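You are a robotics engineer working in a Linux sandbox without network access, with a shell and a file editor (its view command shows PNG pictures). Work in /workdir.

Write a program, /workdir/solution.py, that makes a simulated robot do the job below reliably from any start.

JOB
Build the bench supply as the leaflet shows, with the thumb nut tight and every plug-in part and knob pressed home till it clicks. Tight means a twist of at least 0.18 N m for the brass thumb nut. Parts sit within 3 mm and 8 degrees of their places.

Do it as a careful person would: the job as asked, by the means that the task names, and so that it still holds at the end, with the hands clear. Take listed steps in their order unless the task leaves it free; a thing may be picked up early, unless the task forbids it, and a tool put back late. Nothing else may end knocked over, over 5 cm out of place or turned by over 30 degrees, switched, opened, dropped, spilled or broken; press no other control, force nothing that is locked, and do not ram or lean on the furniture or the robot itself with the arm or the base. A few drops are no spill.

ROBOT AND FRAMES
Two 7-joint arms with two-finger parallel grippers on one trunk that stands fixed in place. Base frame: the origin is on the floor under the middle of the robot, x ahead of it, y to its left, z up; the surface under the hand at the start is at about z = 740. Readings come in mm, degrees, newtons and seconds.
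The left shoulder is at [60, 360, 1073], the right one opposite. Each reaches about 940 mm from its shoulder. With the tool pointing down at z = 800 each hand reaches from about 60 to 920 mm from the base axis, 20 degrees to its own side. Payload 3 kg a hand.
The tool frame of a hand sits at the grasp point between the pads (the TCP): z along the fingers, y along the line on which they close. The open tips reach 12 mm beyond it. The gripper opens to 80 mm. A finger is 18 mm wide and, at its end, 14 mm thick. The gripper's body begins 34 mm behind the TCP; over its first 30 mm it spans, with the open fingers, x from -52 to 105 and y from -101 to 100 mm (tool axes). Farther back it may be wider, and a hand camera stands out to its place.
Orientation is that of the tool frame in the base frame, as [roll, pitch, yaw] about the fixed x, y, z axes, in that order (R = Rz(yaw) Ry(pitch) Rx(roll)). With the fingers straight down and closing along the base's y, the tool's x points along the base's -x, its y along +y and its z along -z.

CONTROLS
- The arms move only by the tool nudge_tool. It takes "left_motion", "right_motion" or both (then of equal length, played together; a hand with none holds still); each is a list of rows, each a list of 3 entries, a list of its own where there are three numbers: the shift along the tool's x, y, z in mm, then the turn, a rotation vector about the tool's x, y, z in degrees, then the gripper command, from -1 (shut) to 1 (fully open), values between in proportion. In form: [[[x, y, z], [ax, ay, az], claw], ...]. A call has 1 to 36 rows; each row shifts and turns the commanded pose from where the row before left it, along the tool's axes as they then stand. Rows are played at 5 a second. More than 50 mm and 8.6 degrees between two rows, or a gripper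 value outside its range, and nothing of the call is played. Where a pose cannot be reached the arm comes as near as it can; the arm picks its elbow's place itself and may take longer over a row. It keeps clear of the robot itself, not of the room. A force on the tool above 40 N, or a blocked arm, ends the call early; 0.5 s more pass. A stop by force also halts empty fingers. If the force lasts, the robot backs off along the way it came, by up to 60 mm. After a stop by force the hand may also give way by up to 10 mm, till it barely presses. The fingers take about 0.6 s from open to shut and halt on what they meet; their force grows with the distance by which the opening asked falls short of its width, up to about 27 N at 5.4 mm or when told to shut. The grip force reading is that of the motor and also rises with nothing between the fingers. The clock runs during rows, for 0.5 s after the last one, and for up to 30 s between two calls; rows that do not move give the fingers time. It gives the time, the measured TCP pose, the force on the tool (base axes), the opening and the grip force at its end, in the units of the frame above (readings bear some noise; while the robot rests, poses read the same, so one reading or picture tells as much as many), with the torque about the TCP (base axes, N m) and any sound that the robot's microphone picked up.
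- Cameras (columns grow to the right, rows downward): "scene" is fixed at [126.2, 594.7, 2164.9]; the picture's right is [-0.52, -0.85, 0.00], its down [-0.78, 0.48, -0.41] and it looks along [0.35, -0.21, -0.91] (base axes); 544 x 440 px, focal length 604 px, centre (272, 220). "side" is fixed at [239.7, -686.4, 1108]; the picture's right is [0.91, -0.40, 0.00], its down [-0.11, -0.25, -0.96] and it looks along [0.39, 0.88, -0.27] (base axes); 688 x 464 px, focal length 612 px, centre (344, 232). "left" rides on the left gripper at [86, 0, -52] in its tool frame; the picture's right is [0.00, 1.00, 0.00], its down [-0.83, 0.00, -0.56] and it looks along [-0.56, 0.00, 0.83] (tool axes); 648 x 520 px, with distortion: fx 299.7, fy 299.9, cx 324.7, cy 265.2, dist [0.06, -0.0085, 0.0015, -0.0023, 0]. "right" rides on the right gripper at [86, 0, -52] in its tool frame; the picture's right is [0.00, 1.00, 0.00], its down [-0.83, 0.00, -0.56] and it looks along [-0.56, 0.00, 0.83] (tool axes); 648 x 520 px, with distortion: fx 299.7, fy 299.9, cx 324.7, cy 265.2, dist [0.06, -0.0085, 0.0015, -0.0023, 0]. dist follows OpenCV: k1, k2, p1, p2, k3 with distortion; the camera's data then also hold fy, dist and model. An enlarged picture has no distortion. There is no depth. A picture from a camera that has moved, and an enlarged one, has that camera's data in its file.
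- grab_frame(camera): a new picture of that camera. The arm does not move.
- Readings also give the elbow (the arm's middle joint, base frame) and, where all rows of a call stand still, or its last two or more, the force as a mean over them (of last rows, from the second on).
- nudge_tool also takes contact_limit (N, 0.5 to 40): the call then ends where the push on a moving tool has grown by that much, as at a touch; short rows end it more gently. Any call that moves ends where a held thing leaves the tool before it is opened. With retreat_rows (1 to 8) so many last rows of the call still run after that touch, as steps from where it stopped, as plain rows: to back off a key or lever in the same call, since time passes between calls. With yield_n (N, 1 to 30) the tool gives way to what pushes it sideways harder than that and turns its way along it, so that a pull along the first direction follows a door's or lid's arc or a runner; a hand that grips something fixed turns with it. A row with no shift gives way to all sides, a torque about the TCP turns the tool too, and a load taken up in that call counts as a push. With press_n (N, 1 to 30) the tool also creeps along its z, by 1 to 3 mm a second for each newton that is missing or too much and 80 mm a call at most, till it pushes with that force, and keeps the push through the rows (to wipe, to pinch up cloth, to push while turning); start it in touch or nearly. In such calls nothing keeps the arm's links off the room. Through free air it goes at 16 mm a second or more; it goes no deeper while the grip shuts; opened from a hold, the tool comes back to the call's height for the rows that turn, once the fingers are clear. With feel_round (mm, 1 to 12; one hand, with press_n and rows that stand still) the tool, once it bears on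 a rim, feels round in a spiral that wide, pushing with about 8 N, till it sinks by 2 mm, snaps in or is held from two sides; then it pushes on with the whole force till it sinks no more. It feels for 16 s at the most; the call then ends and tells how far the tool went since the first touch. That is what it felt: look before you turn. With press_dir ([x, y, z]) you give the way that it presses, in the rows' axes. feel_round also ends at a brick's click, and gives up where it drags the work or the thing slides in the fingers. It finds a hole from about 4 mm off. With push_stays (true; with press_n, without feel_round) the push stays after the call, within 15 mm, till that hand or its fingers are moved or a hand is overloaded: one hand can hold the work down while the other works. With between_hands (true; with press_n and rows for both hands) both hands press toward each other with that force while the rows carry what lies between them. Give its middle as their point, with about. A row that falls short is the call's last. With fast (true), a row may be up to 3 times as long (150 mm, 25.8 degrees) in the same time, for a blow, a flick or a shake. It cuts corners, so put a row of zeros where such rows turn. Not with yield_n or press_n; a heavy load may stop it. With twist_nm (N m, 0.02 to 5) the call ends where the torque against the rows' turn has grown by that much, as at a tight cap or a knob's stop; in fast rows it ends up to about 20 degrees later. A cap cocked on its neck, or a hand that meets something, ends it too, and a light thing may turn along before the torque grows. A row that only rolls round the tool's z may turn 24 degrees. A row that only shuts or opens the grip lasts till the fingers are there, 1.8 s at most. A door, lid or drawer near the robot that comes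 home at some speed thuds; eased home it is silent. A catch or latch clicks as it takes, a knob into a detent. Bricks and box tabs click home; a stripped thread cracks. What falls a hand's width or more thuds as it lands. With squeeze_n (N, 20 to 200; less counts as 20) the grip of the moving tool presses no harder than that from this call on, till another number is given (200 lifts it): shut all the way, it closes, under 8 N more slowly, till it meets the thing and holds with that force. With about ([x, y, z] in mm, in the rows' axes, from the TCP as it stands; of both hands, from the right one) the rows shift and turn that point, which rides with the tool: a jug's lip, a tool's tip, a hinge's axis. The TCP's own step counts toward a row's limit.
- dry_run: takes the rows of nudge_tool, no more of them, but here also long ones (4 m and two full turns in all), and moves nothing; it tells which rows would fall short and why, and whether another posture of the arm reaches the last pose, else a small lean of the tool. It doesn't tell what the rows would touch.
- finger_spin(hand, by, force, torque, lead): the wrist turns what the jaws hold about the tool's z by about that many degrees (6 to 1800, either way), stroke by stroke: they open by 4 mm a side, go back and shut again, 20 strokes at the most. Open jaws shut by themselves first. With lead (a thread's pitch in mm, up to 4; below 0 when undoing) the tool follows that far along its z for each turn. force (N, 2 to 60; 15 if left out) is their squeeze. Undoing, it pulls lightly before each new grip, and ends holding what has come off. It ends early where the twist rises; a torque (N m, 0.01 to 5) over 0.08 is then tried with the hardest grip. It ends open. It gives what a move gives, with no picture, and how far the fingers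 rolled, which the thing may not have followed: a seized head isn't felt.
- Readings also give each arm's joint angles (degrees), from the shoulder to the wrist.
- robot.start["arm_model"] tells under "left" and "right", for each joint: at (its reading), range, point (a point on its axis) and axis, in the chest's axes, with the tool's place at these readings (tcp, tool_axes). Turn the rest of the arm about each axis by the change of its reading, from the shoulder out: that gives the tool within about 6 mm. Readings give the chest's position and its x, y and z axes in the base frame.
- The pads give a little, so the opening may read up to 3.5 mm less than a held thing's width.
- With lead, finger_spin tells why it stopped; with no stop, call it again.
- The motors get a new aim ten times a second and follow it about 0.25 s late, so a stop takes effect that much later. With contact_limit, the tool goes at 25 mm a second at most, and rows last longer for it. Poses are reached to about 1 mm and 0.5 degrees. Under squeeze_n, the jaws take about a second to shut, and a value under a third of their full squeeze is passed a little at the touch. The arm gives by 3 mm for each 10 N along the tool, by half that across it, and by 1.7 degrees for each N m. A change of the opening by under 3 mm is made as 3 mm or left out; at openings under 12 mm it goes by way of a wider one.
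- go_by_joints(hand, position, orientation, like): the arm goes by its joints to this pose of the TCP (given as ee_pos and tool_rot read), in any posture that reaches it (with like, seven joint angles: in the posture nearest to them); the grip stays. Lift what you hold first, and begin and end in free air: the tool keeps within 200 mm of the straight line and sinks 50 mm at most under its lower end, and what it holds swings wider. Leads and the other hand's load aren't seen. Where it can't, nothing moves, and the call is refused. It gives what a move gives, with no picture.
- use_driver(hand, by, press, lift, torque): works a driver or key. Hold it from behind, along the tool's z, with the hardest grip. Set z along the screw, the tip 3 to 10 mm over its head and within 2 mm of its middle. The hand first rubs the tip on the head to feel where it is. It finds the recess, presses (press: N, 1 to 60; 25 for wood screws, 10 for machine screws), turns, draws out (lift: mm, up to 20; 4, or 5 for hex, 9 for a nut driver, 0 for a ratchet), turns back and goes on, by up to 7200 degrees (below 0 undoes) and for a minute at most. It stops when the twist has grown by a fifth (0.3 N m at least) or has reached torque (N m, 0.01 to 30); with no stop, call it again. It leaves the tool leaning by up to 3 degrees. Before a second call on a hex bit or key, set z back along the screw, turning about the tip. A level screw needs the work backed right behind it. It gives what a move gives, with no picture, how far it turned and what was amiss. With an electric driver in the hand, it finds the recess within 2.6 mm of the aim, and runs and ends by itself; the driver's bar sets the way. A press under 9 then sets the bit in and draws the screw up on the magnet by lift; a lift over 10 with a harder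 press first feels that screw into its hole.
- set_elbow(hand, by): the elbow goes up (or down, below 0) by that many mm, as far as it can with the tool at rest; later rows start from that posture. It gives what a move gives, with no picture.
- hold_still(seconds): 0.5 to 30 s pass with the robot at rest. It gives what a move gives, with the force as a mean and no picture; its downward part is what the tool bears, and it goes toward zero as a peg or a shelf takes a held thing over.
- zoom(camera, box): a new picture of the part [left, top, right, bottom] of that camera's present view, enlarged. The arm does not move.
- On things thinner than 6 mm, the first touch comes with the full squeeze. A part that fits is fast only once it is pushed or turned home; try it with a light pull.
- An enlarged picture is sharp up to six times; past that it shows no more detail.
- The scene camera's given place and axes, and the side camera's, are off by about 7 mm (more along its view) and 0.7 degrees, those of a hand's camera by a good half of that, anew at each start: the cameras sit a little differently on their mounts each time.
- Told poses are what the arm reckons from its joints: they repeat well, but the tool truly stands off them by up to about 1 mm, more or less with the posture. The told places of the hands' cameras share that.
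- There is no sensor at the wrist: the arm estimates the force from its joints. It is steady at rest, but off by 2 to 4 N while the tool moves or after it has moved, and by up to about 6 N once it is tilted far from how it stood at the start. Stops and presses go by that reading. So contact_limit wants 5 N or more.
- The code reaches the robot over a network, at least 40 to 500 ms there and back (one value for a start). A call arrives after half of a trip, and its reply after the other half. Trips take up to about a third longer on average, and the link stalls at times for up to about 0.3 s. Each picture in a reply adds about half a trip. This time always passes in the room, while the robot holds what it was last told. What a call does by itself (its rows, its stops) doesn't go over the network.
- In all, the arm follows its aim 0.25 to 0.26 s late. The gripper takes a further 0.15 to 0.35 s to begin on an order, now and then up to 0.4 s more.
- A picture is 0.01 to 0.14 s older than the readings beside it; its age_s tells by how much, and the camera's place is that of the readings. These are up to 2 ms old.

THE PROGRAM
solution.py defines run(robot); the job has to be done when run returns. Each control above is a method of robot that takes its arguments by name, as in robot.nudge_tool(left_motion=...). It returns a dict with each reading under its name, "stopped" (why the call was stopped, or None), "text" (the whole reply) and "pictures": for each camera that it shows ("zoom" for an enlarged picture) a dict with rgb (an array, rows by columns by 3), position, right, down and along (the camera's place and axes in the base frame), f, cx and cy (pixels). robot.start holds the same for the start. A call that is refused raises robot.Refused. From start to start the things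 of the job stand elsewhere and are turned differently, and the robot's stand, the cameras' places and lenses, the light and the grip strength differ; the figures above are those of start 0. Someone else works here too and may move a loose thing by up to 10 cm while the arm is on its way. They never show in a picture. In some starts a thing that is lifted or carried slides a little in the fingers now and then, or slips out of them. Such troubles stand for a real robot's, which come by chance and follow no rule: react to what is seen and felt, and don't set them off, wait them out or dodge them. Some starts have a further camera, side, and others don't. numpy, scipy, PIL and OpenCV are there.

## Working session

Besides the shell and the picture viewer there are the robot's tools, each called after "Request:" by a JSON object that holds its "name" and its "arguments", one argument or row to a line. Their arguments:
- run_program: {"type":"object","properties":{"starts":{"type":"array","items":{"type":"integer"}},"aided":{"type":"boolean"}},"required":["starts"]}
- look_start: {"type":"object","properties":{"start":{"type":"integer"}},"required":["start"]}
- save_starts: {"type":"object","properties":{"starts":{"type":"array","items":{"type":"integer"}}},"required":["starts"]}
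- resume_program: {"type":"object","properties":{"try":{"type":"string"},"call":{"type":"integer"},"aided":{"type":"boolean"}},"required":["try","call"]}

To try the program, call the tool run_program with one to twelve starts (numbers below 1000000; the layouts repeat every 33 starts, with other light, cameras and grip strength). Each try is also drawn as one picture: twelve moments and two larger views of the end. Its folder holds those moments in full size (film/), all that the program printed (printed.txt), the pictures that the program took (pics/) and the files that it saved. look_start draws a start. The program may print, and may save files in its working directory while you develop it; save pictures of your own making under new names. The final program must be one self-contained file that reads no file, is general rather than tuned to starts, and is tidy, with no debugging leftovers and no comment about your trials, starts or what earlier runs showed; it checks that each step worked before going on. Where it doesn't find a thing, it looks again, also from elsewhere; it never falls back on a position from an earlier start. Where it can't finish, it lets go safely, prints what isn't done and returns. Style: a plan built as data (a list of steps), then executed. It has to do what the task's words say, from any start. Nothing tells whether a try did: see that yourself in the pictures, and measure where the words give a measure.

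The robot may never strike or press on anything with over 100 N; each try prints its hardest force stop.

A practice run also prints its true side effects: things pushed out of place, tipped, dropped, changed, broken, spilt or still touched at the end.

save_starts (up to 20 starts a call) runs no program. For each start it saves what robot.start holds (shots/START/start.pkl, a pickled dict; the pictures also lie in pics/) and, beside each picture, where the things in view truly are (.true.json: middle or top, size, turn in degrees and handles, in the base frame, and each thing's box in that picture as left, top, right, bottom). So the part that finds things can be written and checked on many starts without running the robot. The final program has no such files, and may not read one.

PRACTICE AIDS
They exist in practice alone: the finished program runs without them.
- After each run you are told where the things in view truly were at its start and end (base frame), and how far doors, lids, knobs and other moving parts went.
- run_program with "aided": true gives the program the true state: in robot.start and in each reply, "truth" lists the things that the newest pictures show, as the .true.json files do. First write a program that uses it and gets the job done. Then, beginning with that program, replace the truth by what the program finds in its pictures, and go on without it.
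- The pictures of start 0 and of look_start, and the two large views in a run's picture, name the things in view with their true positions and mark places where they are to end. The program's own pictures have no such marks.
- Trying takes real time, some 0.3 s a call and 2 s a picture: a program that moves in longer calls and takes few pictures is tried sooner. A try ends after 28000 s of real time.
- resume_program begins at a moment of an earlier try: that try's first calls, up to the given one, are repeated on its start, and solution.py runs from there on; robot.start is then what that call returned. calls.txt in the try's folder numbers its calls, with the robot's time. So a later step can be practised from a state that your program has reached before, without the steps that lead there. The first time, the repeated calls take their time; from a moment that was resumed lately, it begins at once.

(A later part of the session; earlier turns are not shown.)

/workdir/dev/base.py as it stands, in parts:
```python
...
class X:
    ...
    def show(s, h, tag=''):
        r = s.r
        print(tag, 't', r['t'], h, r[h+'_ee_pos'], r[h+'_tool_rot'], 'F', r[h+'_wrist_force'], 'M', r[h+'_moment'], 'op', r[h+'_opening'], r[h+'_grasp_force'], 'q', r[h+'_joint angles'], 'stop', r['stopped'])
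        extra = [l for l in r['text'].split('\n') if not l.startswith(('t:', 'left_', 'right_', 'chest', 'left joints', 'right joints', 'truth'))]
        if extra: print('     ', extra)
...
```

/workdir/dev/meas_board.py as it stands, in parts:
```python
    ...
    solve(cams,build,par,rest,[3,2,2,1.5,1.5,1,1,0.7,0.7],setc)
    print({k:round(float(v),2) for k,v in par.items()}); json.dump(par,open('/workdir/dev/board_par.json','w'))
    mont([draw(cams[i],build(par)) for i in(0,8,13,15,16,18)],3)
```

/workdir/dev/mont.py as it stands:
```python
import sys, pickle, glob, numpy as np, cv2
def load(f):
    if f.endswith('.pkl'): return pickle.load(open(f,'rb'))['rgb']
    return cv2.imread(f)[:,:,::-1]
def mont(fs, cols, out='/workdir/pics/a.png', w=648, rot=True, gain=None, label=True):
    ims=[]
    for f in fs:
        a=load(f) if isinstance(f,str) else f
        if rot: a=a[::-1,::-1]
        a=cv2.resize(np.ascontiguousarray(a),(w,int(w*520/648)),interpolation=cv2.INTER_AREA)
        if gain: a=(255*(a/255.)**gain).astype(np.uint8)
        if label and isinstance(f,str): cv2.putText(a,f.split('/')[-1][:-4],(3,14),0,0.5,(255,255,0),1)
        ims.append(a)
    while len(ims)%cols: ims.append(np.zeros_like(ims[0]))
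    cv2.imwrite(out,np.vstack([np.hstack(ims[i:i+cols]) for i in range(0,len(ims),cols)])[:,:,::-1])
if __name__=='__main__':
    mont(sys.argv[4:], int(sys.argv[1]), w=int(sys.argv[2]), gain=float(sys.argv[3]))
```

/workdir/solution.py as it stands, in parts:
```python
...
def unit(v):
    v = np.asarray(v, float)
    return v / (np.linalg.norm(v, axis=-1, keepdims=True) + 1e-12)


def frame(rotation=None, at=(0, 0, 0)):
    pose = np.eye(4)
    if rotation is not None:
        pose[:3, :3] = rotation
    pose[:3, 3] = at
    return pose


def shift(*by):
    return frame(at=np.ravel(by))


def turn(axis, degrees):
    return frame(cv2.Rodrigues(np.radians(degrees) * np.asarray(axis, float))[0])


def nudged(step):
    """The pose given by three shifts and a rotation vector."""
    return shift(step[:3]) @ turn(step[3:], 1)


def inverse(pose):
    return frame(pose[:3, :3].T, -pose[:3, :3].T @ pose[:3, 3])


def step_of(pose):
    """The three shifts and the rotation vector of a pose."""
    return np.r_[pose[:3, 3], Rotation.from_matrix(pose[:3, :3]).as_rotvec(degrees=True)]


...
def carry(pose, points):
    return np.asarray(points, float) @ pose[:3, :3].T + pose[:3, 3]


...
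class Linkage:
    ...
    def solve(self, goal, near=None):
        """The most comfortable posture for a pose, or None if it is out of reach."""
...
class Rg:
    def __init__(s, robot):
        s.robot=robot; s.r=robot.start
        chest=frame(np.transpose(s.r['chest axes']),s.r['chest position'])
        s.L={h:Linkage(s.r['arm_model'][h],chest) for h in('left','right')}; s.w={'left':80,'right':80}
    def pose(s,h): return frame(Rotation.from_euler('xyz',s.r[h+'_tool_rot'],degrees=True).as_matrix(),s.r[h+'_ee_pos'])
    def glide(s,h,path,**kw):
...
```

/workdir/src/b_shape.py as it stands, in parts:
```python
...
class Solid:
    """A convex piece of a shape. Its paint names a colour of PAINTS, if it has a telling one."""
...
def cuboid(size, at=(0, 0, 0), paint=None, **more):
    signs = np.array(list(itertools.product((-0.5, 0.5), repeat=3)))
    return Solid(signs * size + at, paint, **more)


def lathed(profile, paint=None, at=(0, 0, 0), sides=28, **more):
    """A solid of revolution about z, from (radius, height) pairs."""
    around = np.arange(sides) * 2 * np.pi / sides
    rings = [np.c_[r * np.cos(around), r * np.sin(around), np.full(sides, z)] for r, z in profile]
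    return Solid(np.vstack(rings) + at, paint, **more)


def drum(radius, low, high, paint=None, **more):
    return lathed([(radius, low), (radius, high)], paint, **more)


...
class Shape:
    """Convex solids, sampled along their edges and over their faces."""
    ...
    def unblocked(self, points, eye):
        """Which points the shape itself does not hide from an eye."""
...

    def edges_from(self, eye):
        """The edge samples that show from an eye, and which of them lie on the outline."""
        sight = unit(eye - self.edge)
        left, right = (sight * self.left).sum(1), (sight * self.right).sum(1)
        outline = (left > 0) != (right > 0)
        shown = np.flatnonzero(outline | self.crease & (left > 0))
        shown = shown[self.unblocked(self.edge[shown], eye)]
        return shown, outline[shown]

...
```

View /workdir/pics/a.png

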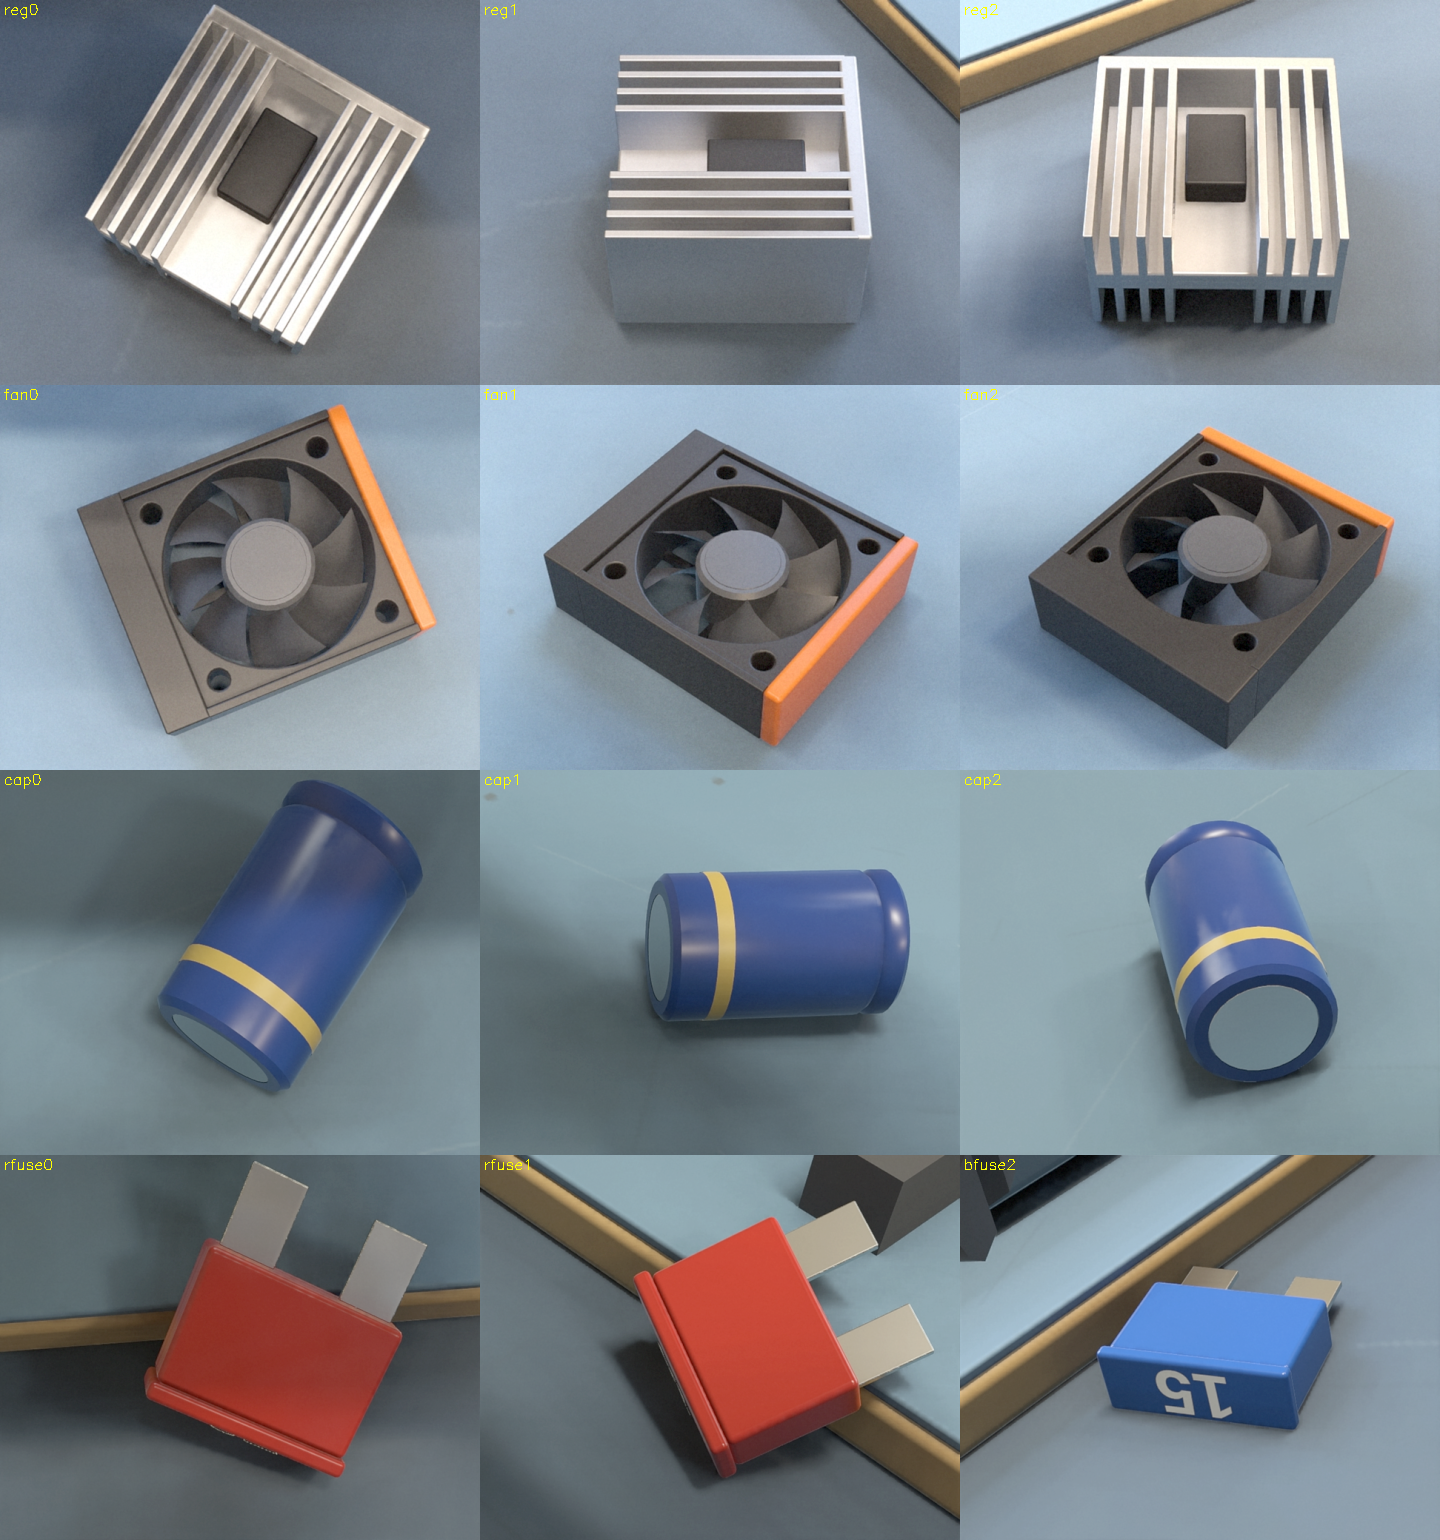

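```bash
cd /workdir/runs/005_start0; python3 ../../dev/mont.py 4 380 0.7 ring0.pkl ring2.pkl disc0.pkl disc2.pkl nut0.pkl nut2.pkl rect0.pkl rect2.pkl board00.pkl board16.pkl board17.pkl board18.pkl
```

```text
(no output)
```

View /workdir/pics/a.png

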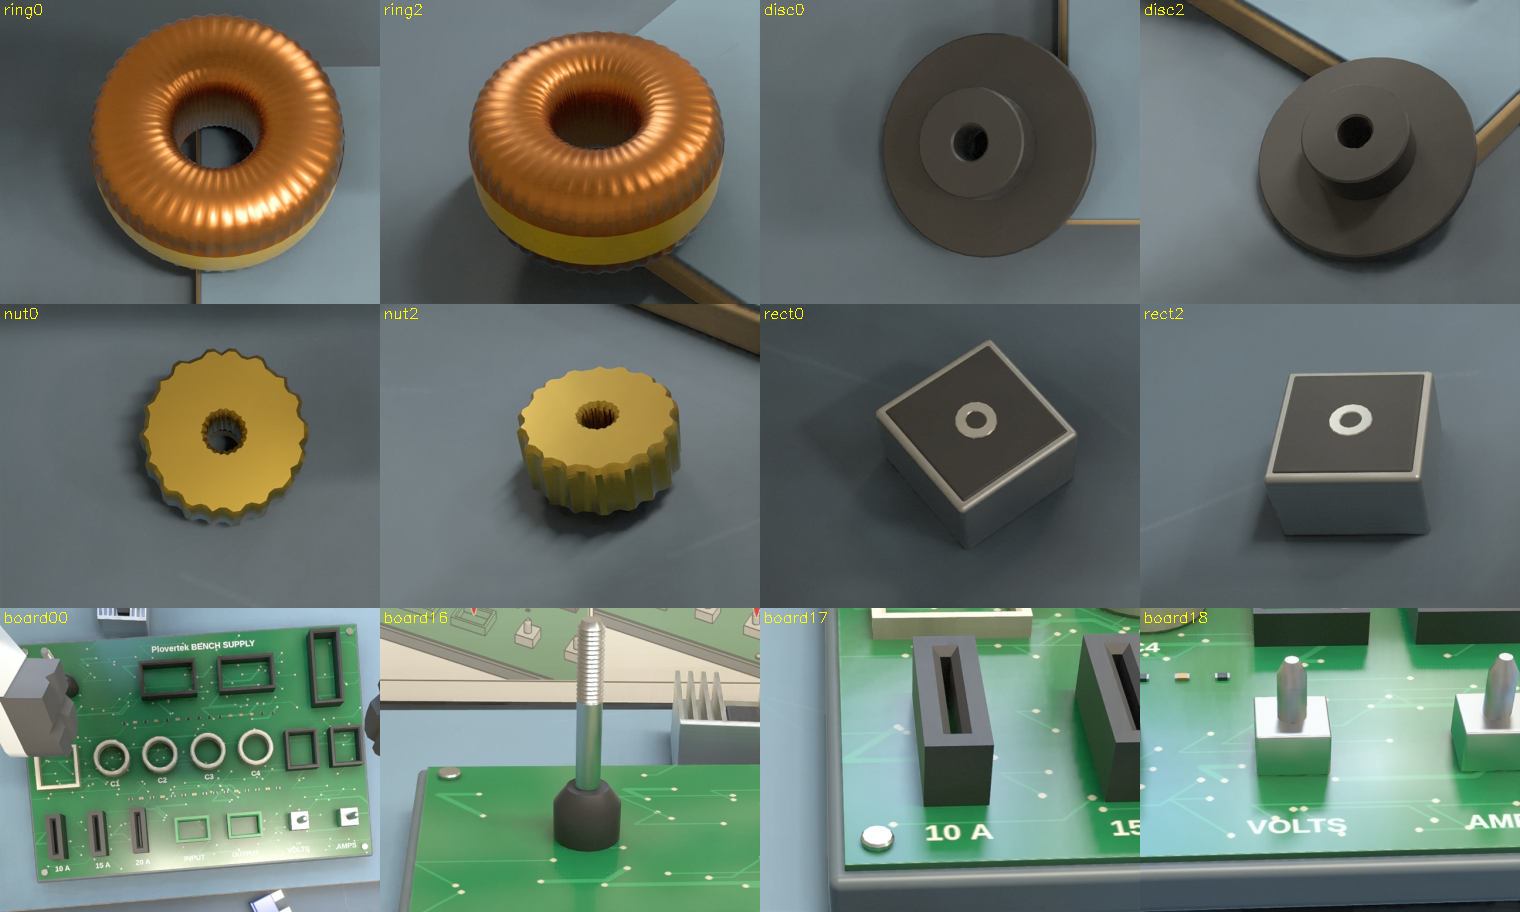

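```bash
cd /workdir/runs; python3 ../dev/mont.py 4 400 0.8 007_start1/left_s{0,1,4,5}.pkl 007_start1/right_s{0,1,2,3}.pkl 007_start5/left_s{1,3,4}.pkl 007_start5/right_s2.pkl 007_start6/left_s{0,4}.pkl 007_start6/right_s{1,2}.pkl
```

```text
Traceback (most recent call last):
  File "/workdir/runs/../dev/mont.py", line 17, in <module>
    mont(sys.argv[4:], int(sys.argv[1]), w=int(sys.argv[2]), gain=float(sys.argv[3]))
    ~~~~^^^^^^^^^^^^^^^^^^^^^^^^^^^^^^^^^^^^^^^^^^^^^^^^^^^^^^^^^^^^^^^^^^^^^^^^^^^^^
  File "/workdir/runs/../dev/mont.py", line 8, in mont
    a=load(f) if isinstance(f,str) else f
      ~~~~^^^
  File "/workdir/runs/../dev/mont.py", line 3, in load
    if f.endswith('.pkl'): return pickle.load(open(f,'rb'))['rgb']
                                              ~~~~^^^^^^^^
FileNotFoundError: [Errno 2] No such file or directory: '007_start1/right_s2.pkl'
```

View /workdir/pics/a.png

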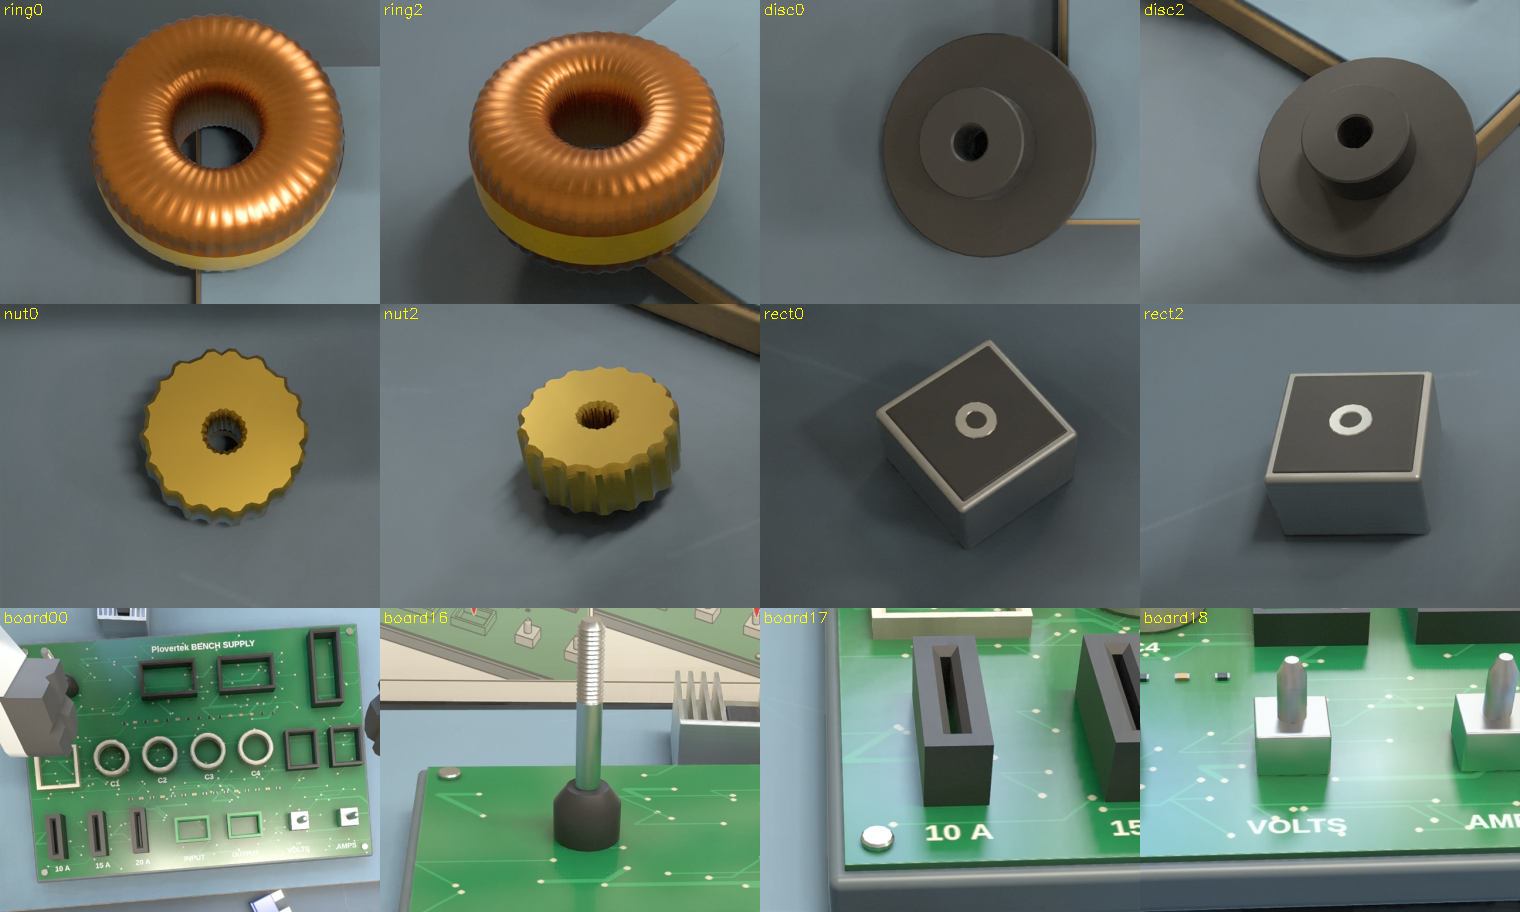

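```bash
cd /workdir/runs; ls 007_start1/*.pkl | xargs -n1 basename | tr '\n' ' '; python3 ../dev/mont.py 4 400 0.8 007_start1/left_s{0,1,4,5}.pkl 007_start1/right_s{0,1,3}.pkl 007_start1/left_b0.pkl 007_start5/left_s{1,4}.pkl 007_start5/right_s{1,3}.pkl 007_start6/left_s{0,4}.pkl 007_start6/right_s{1,3}.pkl
```

```text
left_b0.pkl left_b1.pkl left_b2.pkl left_b3.pkl left_f0.pkl left_f1.pkl left_s0.pkl left_s1.pkl left_s2.pkl left_s4.pkl left_s5.pkl right_b0.pkl right_b1.pkl right_b2.pkl right_f0.pkl right_f1.pkl right_s0.pkl right_s1.pkl right_s3.pkl 
```

View /workdir/pics/a.png

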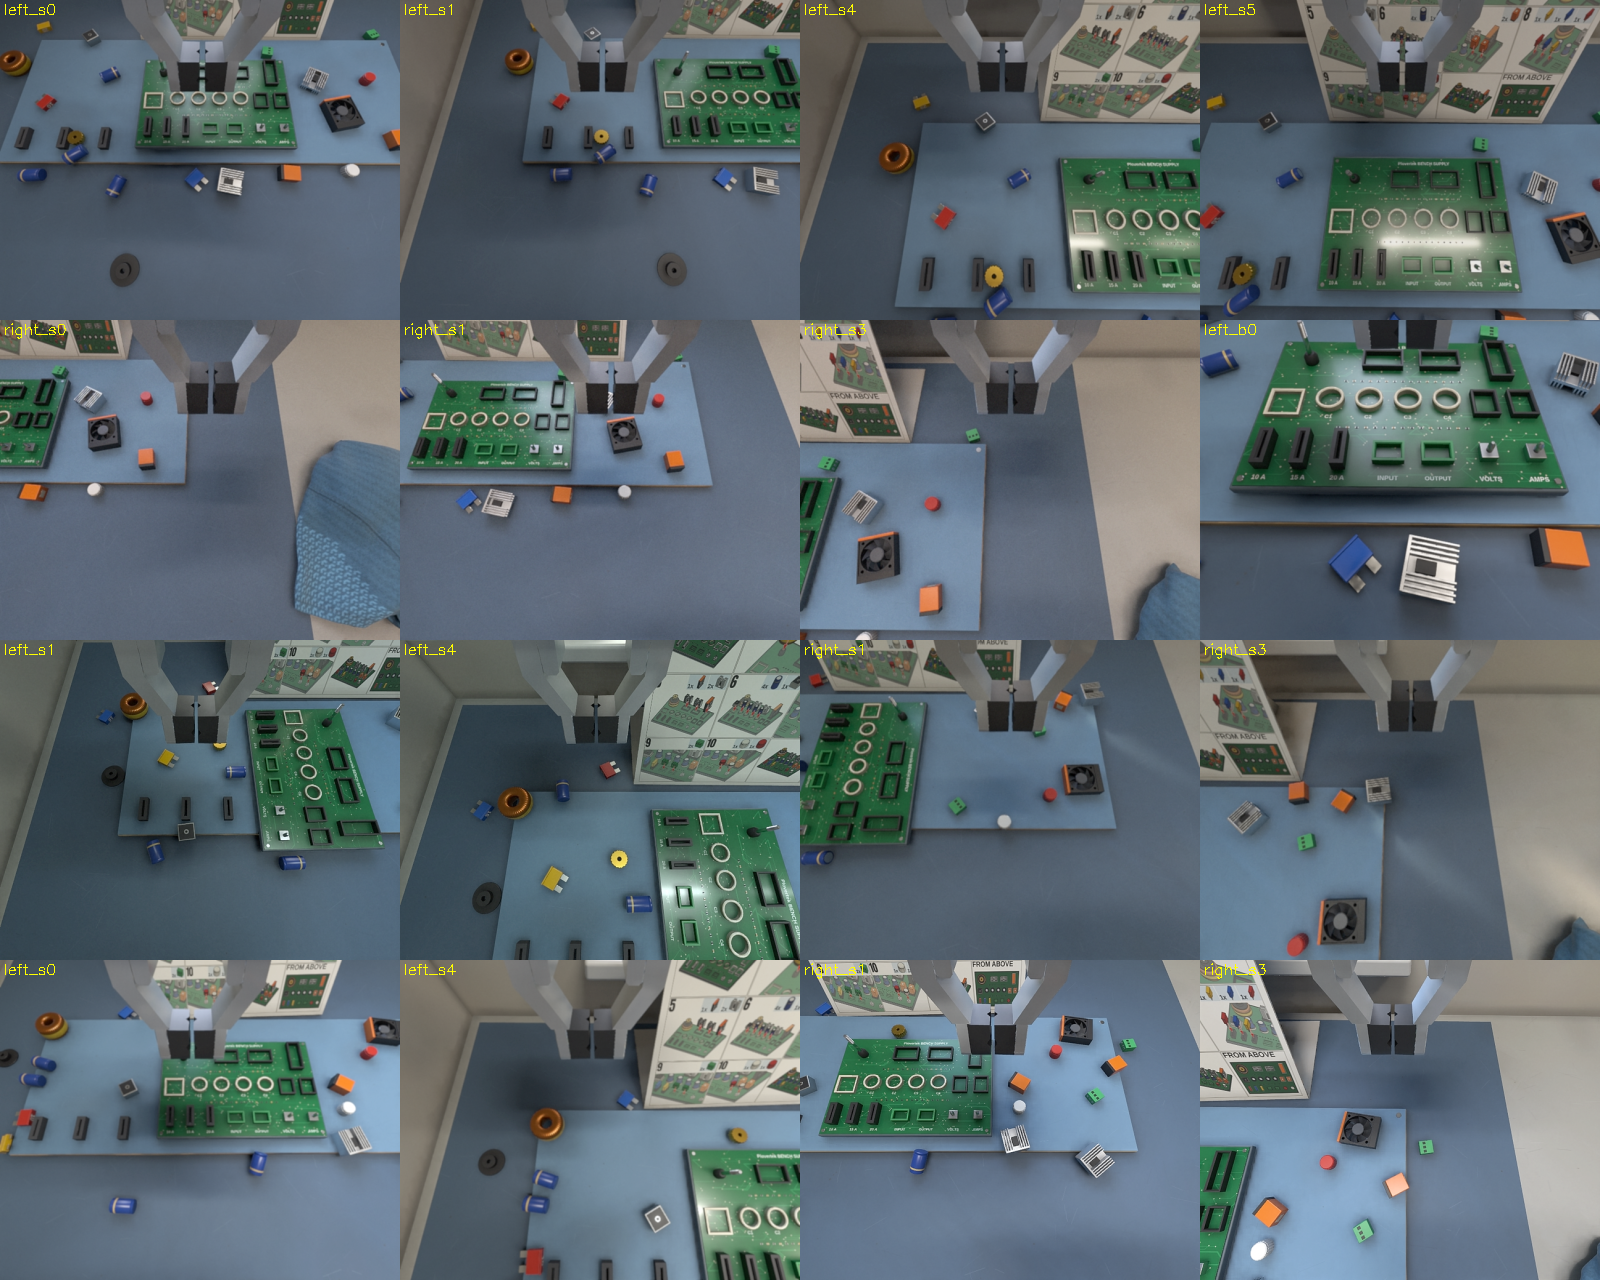

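```bash
cd /workdir/runs; ls 006_start0/*.pkl 004_start0/hand*.pkl | tr '\n' ' '; python3 - <<'E'
import json,glob
for s in range(12):
    t=json.load(open(sorted(glob.glob(f'/workdir/shots/{s}/**/*scene.true.json',recursive=True))[0]))
    t=t if isinstance(t,list) else t.get('things',t)
    print(s,[ (x.get('centre'),x.get('turn'),x.get('yaw')) for x in t if 'chassis' in x['name']], t[0].keys() if s==0 else '')
E
python3 ../dev/mont.py 2 700 0.6 007_start0/left_f{0,1}.pkl 007_start6/right_f{0,1}.pkl
```

```text
004_start0/hand0.pkl 004_start0/hand1.pkl 004_start0/hand2.pkl 004_start0/hand3.pkl 004_start0/hand4.pkl 006_start0/fing0.pkl 006_start0/fing1.pkl 006_start0/fing2.pkl 006_start0/fing3.pkl 006_start0/lA.pkl 006_start0/rA.pkl 006_start0/sideA.pkl 0 [([616.0, 244.0, 786.0], None, -90.0)] dict_keys(['name', 'centre', 'size', 'yaw', 'tilt', 'foot_top_z', 'box'])
1 [([666.0, 244.0, 786.0], None, -90.0)] 
2 [([616.0, 244.0, 786.0], None, -90.0)] 
3 [([616.0, 294.0, 786.0], None, -90.0)] 
4 [([616.0, 194.0, 786.0], None, -90.0)] 
5 [([608.0, 299.0, 786.0], None, -179.0)] 
6 [([616.0, 194.0, 786.0], None, -90.0)] 
7 [([616.0, 244.0, 786.0], None, -90.0)] 
8 [([616.0, 244.0, 786.0], None, -90.0)] 
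9 [([666.0, 194.0, 786.0], None, -90.0)] 
10 [([616.0, 294.0, 786.0], None, -90.0)] 
11 [([616.0, 344.0, 786.0], None, -90.0)] 
```

View /workdir/pics/a.png

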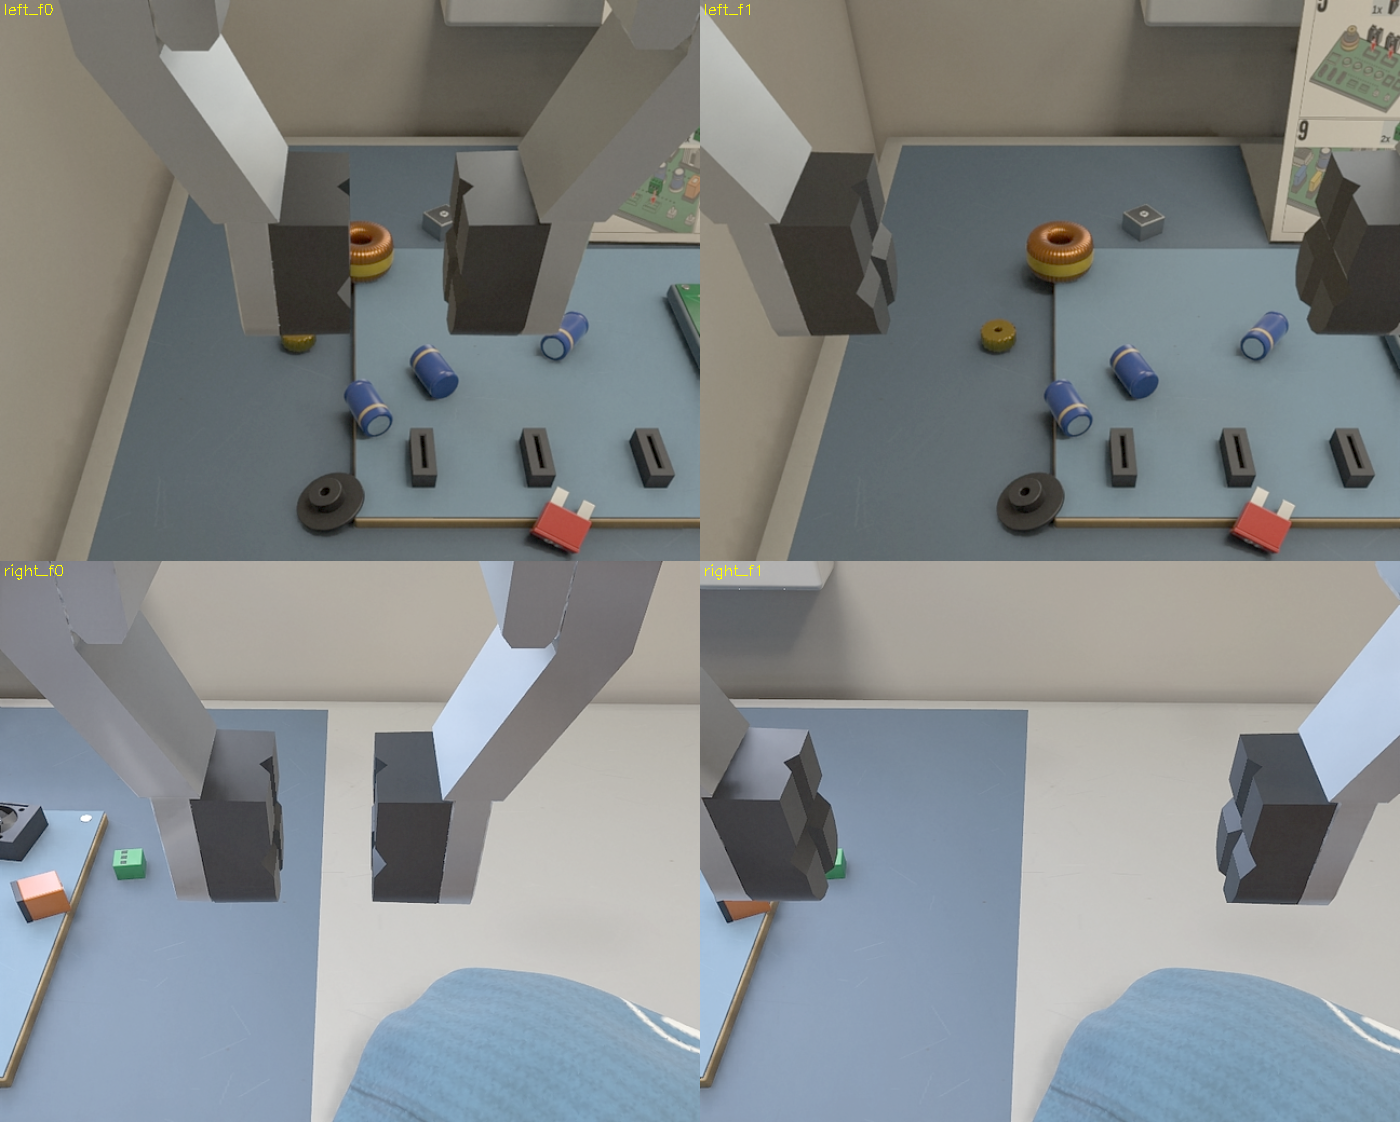

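```bash
cd /workdir; cat > src/c_things.py <<'E'


# ---------------------------------------------------------------- things

PAINTS = {'red': 0, 'orange': 0, 'copper': 0, 'yellow': 0, 'brass': 0, 'green': 0, 'blue': 0, 'navy': 0,
          'black': 0, 'silver': 0, 'white': 0, 'laminate': 0, 'paper': 0}


def block(x, y, low, high, paint=None, at=(0, 0), **more):
    return cuboid((x, y, high - low), (*at, (low + high) / 2), paint, **more)


def ring_solids():
    arc = [(28 - 9.5 * (1 - np.sin(a)), 9.5 * (1 - np.cos(a))) for a in np.radians([0, 22, 45, 68, 90])]
    return [lathed(arc + [(r, 28 - z) for r, z in arc], 'copper'), drum(28.1, 9.5, 18.5, 'yellow')]


def regulator_solids():
    fins = [block(1.2, 22, 4, 40, 'silver', (side * x, 0)) for side in (-1, 1) for x in (7.4, 11.4, 15.4, 19.4)]
    return fins + [block(40, 22, 0, 4, 'silver'), block(39, 3, 4, 40, 'silver'), block(10, 11, 8, 26, 'black')]


def fuse_solids(paint):
    blades = [block(1, 8, 0, 12, 'silver', (0, y)) for y in (-9.5, 9.5)]
    return blades + [block(8, 28, 12, 30, paint, bevel=0.8), block(10, 30, 30, 32, paint, bevel=0.6)]


def terminal_solids():
    holes = [block(4, 14.1, 12, 16, 'black', (x, 0)) for x in (-6.5, 0, 6.5)]
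    screws = [drum(2.3, 20, 20.3, 'silver', at=(x, 0, 0), sides=12) for x in (-6.5, 0, 6.5)]
    return [block(22, 14, 0, 20, 'green', bevel=0.8)] + holes + screws


def knob_solids(paint):
    return [drum(9.8, 0, 13, paint), lathed([(9.6, 13), (9.6, 15), (8.6, 16)], paint)]


SOLIDS = {
    'ring transformer': ring_solids(),
    'clamp disc': [drum(23, 0, 2.5, 'black'), drum(11, 2.5, 12, 'black'), drum(3.6, 11, 12.05, 'black')],
    'thumb nut': [drum(13.6, 0, 15, 'brass'), drum(3.6, -0.05, 15.05)],
    'fan': [block(18, 54, 0, 61, 'black'), block(18, 54, 61, 64, 'orange', bevel=0.8)],
    'regulator': regulator_solids(),
    'capacitor': [lathed([(9.8, 0), (11, 1.2), (11, 34.8), (9.8, 36)], 'navy'), drum(11.06, 28, 30, 'yellow'),
                  drum(8, 35, 36.05, 'silver')],
    'rectifier': [block(28, 28, 0, 15.8, 'silver', bevel=1), block(25, 25, 15, 16, 'black'),
                  drum(4, 15, 16.1, 'silver')],
    'relay': [block(20, 26, 0, 5, 'black'), block(19.4, 25.4, 5, 34, 'orange', bevel=0.8)],
    'red fuse': fuse_solids('red'),
    'blue fuse': fuse_solids('blue'),
    'yellow fuse': fuse_solids('yellow'),
    'terminal': terminal_solids(),
    'red knob': knob_solids('red'),
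    'white knob': knob_solids('white'),
}


def walled(u, v, x, y, high, paint=None, wall=3.0):
    """A socket: four walls round a pocket."""
    return [solid for side in (-1, 1) for solid in (
        block(wall, y, 0, high, paint, (u + side * (x - wall) / 2, v)),
        block(x - 2 * wall, wall, 0, high, paint, (u, v + side * (y - wall) / 2)))]


def fittings():
    """What stands on the empty board; its frame has x to the right and y to the back."""
    solids = [drum(3, 13, 50, at=(-103, 60, 0)),
              lathed([(7.8, 0), (7.8, 9.5), (5, 13)], 'black', at=(-103, 60, 0))]
    solids += walled(112, 60, 25, 61, 10, 'black') + walled(-118, -6, 35, 35, 5, 'paper')
    solids += [drum(14.5, 0, 7, at=(u, -2, 0)) for u in (-72, -32, 8, 48)]
    solids += [block(12.3, 37, 0, 13, 'black', (u, -64)) for u in (-122, -88, -54)]
    for regulator, relay, terminal, pot in ((-20, 87, -10, 80), (45, 125, 34, 122)):
        solids += walled(regulator, 60, 47, 29, 8, 'black') + walled(relay, -6, 27, 33, 8, 'black')
        solids += walled(terminal, -66, 29, 21, 8)
        solids += [block(14.8, 14.8, 0, 8.7, None, (pot, -66)),
                   lathed([(2.9, 8.7), (2.9, 17.5), (1.5, 21)], at=(pot, -66, 0))]
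    return solids


FITTINGS = fittings()
BOARD = Shape([block(286, 196, -1.6, 0, 'laminate'), block(292, 202, -16, -1.6, outlined=False)] + FITTINGS, 3, 4)
STANDS = [block(37, 12.3, 0, 13, 'black', (-103, y)) for y in (204, 280, 356)]
MAT = Shape([block(300, 800, -12, 0)] + STANDS, 5, 4)
LEAFLET = Shape([block(2, 424, -149, 149, 'paper')], 6, 8)


def finger_solids(opening, pad_only=False):
    """The fingers in the tool's frame."""
    solids = []
    for side in (-1, 1):
        def section(x, near, far, z):
            return [(s * x, side * (opening / 2 + y), z) for s in (-1, 1) for y in (near, far)]
        solids.append(Solid(np.array(section(8.7, 0, 9, -6) + section(8.7, 0, 8.5, 12.3))))
        if not pad_only:
            solids.append(Solid(np.array(section(9, 8, 15, -6) + section(8.7, 8, 12, 12.3)), outlined=False))
            solids.append(Solid(np.array(section(9, 8, 15, -6) + section(10.5, 19, 26, -23)), outlined=False))
            solids.append(Solid(np.array(section(10.5, 11, 26, -23) + section(10.5, 11, 26, -42)), outlined=False))
    return solids
E
cat > src/e_view.py <<'E'


# ---------------------------------------------------------------- pictures

@dataclass
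class Camera:
    """A hand's camera: its told mount, how it truly sits off that, and its tint."""
    mount: np.ndarray
    error: np.ndarray = field(default_factory=lambda: np.eye(4))
    tint: np.ndarray = None


def told_pose(picture):
    axes = np.transpose([picture['right'], picture['down'], picture['along']])
    return frame(Rotation.from_matrix(axes).as_matrix(), picture['position'])


class View:
    """An undistorted picture, with a mask of the pixels that may be used."""

    def __init__(self, picture, camera, opening):
        self.camera, self.opening, self.rgb = camera, opening, picture['rgb']
        self.told = told_pose(picture)
        self.tool = self.told @ inverse(camera.mount)
        self.lens = np.array([[picture['f'], 0, picture['cx']], [0, picture['f'], picture['cy']], [0, 0, 1]])
        self.size = np.array(self.rgb.shape[1::-1])
        self.free = np.zeros(self.rgb.shape[:2], np.uint8)
        self.unhide()

    @property
    def pose(self):
        return self.told @ self.camera.error

    def pixels(self, points):
        """Where points that are given in the camera's frame show."""
        points = points @ self.lens.T
        return points[..., :2] / np.maximum(points[..., 2:], 5)

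    def project(self, points):
        return self.pixels(carry(inverse(self.pose), points))

    def shows(self, pixels):
        column, row = np.moveaxis(np.clip(pixels + 0.5, 0, self.size - 1).astype(int), -1, 0)
        return self.free[row, column] > 0

    def unhide(self):
        self.free[3:-3, 3:-3] = 1

    def hide(self, solids, pose, margin=1.0):
        for solid in solids:
            points = carry(inverse(self.pose) @ pose, solid.corners)
            if points[:, 2].max() > 10:
                outline = cv2.convexHull(self.pixels(points).astype(np.int32))
                width = 2 * margin * self.lens[0, 0] / max(points[:, 2].mean(), 40)
                cv2.fillConvexPoly(self.free, outline, 0)
                cv2.polylines(self.free, [outline], True, 0, int(width) + 3)

    @cached_property
    def tones(self):
        return cv2.GaussianBlur(np.sqrt(self.rgb / np.float32(255)), (0, 0), 0.8)

    def match(self, shape, seen, reach):
        """Looks for a shape's edges within reach (mm) of where they should show.

        Gives the edge samples, the pixels found for them, the normals there in mm a pixel, and
        how many samples were looked for."""
        shown, _ = shape.edges_from(inverse(seen)[:3, 3], lambda points: self.shows(self.pixels(carry(seen, points))))
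        points = shape.edge[shown]
        if not len(points):
            return points, np.zeros((0, 2)), np.zeros((0, 2)), 0
        ahead = carry(seen, points)
        pixels = self.pixels(ahead)
        along = unit(self.pixels(carry(seen, points + 0.1 * shape.along[shown])) - pixels)
        normal = along[:, ::-1] * [-1, 1]
        grain = ahead[:, 2:] / self.lens[0, 0]
        span = np.maximum(reach / grain, 1.6)
        steps = np.arange(-span.max() - 1, span.max() + 1.5, 0.5)
        profile = 0
        for aside in (-1.5, 0, 1.5):
            line = ((pixels + aside * along)[:, None] + steps[:, None] * normal[:, None]).astype(np.float32)
            profile += cv2.remap(self.tones, line, None, cv2.INTER_LINEAR, borderMode=cv2.BORDER_REPLICATE) / 3
        slope = np.linalg.norm(profile[:, 2:] - profile[:, :-2], axis=2)
        before, here, after, steps = slope[:, :-2], slope[:, 1:-1], slope[:, 2:], steps[2:-2]
        appeal = np.minimum(here, 0.06) * (here > before) * (here >= after) * (here > 0.012)
        appeal *= np.exp(-0.5 * (steps / (0.6 * span)) ** 2) * (abs(steps) <= span)
        best = np.arange(len(points)), appeal.argmax(1)
        before, here, after = before[best], here[best], after[best]
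        offset = steps[best[1]] + 0.25 * (before - after) / np.minimum(before - 2 * here + after, -1e-9)
        pixels = pixels + normal * offset[:, None]
        found = (appeal[best] > 0) & self.shows(pixels)
        return points[found], pixels[found], (normal * grain)[found], len(points)


def fit_edges(pairs, seen_with, doubt, reaches):
    """Finds the unknowns that lay the edges of shapes onto those of pictures.

    pairs are (view, shape); seen_with(unknowns) gives each shape's pose in its camera's frame;
    doubt is how far each unknown may lie from zero. Also gives the share of edges that fit."""
    doubt = np.asarray(doubt, float)
    unknowns, support = np.zeros(len(doubt)), 0.0
    for reach in reaches:
        matches = [view.match(shape, seen, reach) for (view, shape), seen in zip(pairs, seen_with(unknowns))]

        def misses(values):
            return np.concatenate([((view.pixels(carry(seen, points)) - pixels) * normals).sum(1)
                                   for (view, _), seen, (points, pixels, normals, _)
                                   in zip(pairs, seen_with(values), matches)])
        miss = misses(unknowns)
        if len(miss) < 12:
            return unknowns, 0.0
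        slopes = np.transpose([misses(unknowns + step) - miss for step in np.eye(len(doubt)) * 0.01]) / 0.01
        grain = np.concatenate([np.linalg.norm(normals, axis=1) for _, _, normals, _ in matches])
        step = np.zeros(len(doubt))
        for _ in range(6):
            weight = 3 / (1 + ((miss + slopes @ step) / (0.25 * reach + 0.3 * grain)) ** 2)
            step = -np.linalg.solve(slopes.T * weight @ slopes + np.diag(doubt ** -2),
                                    slopes.T * weight @ miss + unknowns / doubt ** 2)
        unknowns = unknowns + step
        support = (abs(miss + slopes @ step) < 0.25 + 0.6 * grain).sum() / sum(match[3] for match in matches)
    return unknowns, support


def refine(shape, views, pose, doubt=(4, 4, 4, 8, 8, 8), reaches=(2.5, 1.5, 0.9, 0.6), axes=None):
    """A shape's pose, fitted to its edges; doubt is along and about the axes of a given frame."""
    pivot = frame(None if axes is None else axes[:3, :3], pose[:3, 3])
    eyes, rest = [inverse(view.pose) @ pivot for view in views], inverse(pivot) @ pose
    step, support = fit_edges([(view, shape) for view in views],
                              lambda step: [eye @ nudged(step) @ rest for eye in eyes], doubt, reaches)
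    return pivot @ nudged(step) @ rest, support
E
python3 - <<'E'
import re
p='/workdir/src/b_shape.py'; s=open(p).read()
s=s.replace('''    def edges_from(self, eye):
        """The edge samples that show from an eye, and which of them lie on the outline."""''','''    def edges_from(self, eye, wanted=None):
        """The edge samples that show from an eye, and which of them lie on the outline."""''')
s=s.replace('''        shown = shown[self.unblocked(''','''        if wanted:
            shown = shown[wanted(self.edge[shown])]
        shown = shown[self.unblocked(''')
open(p,'w').write(s)
E
cat > build.py <<'E'
import glob, sys
src=''.join(open(f).read() for f in sorted(glob.glob('/workdir/src/*.py')))
open('/workdir/dev/lib.py','w').write(src)
if len(sys.argv)>1:
    extra=''.join('\n\n'+open(f).read() for f in sys.argv[1:] if f!='final')
    open('/workdir/solution.py','w').write(src+extra)
E
cat > dev/tools.py <<'E'
import sys; sys.path.insert(0,'/workdir/dev')
from lib import *
import pickle, glob, time, json
from mont import mont
np.set_printoptions(precision=2,suppress=True,linewidth=170)
def start_of(n): return pickle.load(open(f'/workdir/shots/{n}/start.pkl','rb'))
def toolpose(r,h): return frame(Rotation.from_euler('xyz',r[h+'_tool_rot'],degrees=True).as_matrix(),r[h+'_ee_pos'])
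def new_camera(h='left',n=0):
    r=start_of(n); return Camera(inverse(toolpose(r,h))@told_pose(r['pictures'][h]))
def load(f,cam,opening=80):
    p=pickle.load(open(f,'rb')); v=View(p,cam,p.get('opening',opening)); v.p=p; v.name=f; return v
def overlay(v,items,s=1,g=0.7,dim=True,crop=None):
    im=(255*(v.rgb/255.)**g).astype(np.uint8)
    if dim: im[v.free==0]=(im[v.free==0]*0.6).astype(np.uint8)
    im=cv2.resize(im,None,fx=s,fy=s,interpolation=cv2.INTER_CUBIC)
    for it in items:
        shape,pose=it[:2]; col=it[2] if len(it)>2 else (255,0,255)
        sh,_=shape.edges_from((inverse(pose)@v.pose)[:3,3])
        P=carry(pose,shape.edge[sh]); P=P[carry(inverse(v.pose),P)[:,2]>10]
        for u in v.project(P):
            if abs(u).max()<5000: cv2.circle(im,tuple(np.int32((u+.5)*s*16-8)),16,col,-1,cv2.LINE_AA,4)
    if crop is not None:
        c,r=crop; u=v.project(c)*s; d=r*v.lens[0,0]/carry(inverse(v.pose),c)[2]*s
        M=np.array([[260/d,0,324-u[0]*260/d],[0,260/d,260-u[1]*260/d]]); im=cv2.warpAffine(im,M,(648,520))
    return im
def tpose(t):
    return shift(t['centre'])@turn(Z,t['yaw'])
E
python3 build.py; cat > /tmp/t1.py <<'E'
from tools import *
t=time.time(); print(len(BOARD.edge),len(BOARD.face),len(MAT.face))
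cam=new_camera(); print(cam.mount)
cam.error=nudged(np.load('/workdir/dev/calL.npy')[:6])
V=[load(f,cam) for f in sorted(glob.glob('/workdir/runs/005_start0/board*.pkl'))]
B=shift(616,244,769)@turn(Z,-90)
for v in V: v.hide(finger_solids(v.opening),v.tool)
t=time.time(); B,s=refine(BOARD,V,B); print(step_of(B),s,time.time()-t)
F=[load(f,cam) for f in sorted(glob.glob('/workdir/runs/007_start0/left_f*.pkl'))]
print([v.opening for v in F], V[0].p.keys())
mont([overlay(V[0],[(BOARD,B)]),overlay(V[17],[(BOARD,B)])]+[overlay(v,[(Shape([Solid(s.corners) for s in finger_solids(v.opening)],1),v.tool)]) for v in F],2)
print(F[0].p['truth'][:6])
E
cd dev; PYTHONPATH=. python3 /tmp/t1.py
```

```text
Traceback (most recent call last):
  File "/tmp/t1.py", line 1, in <module>
    from tools import *
  File "/workdir/dev/tools.py", line 2, in <module>
    from lib import *
  File "/workdir/dev/lib.py", line 12, in <module>
    import cv2
ModuleNotFoundError: No module named 'cv2'
```

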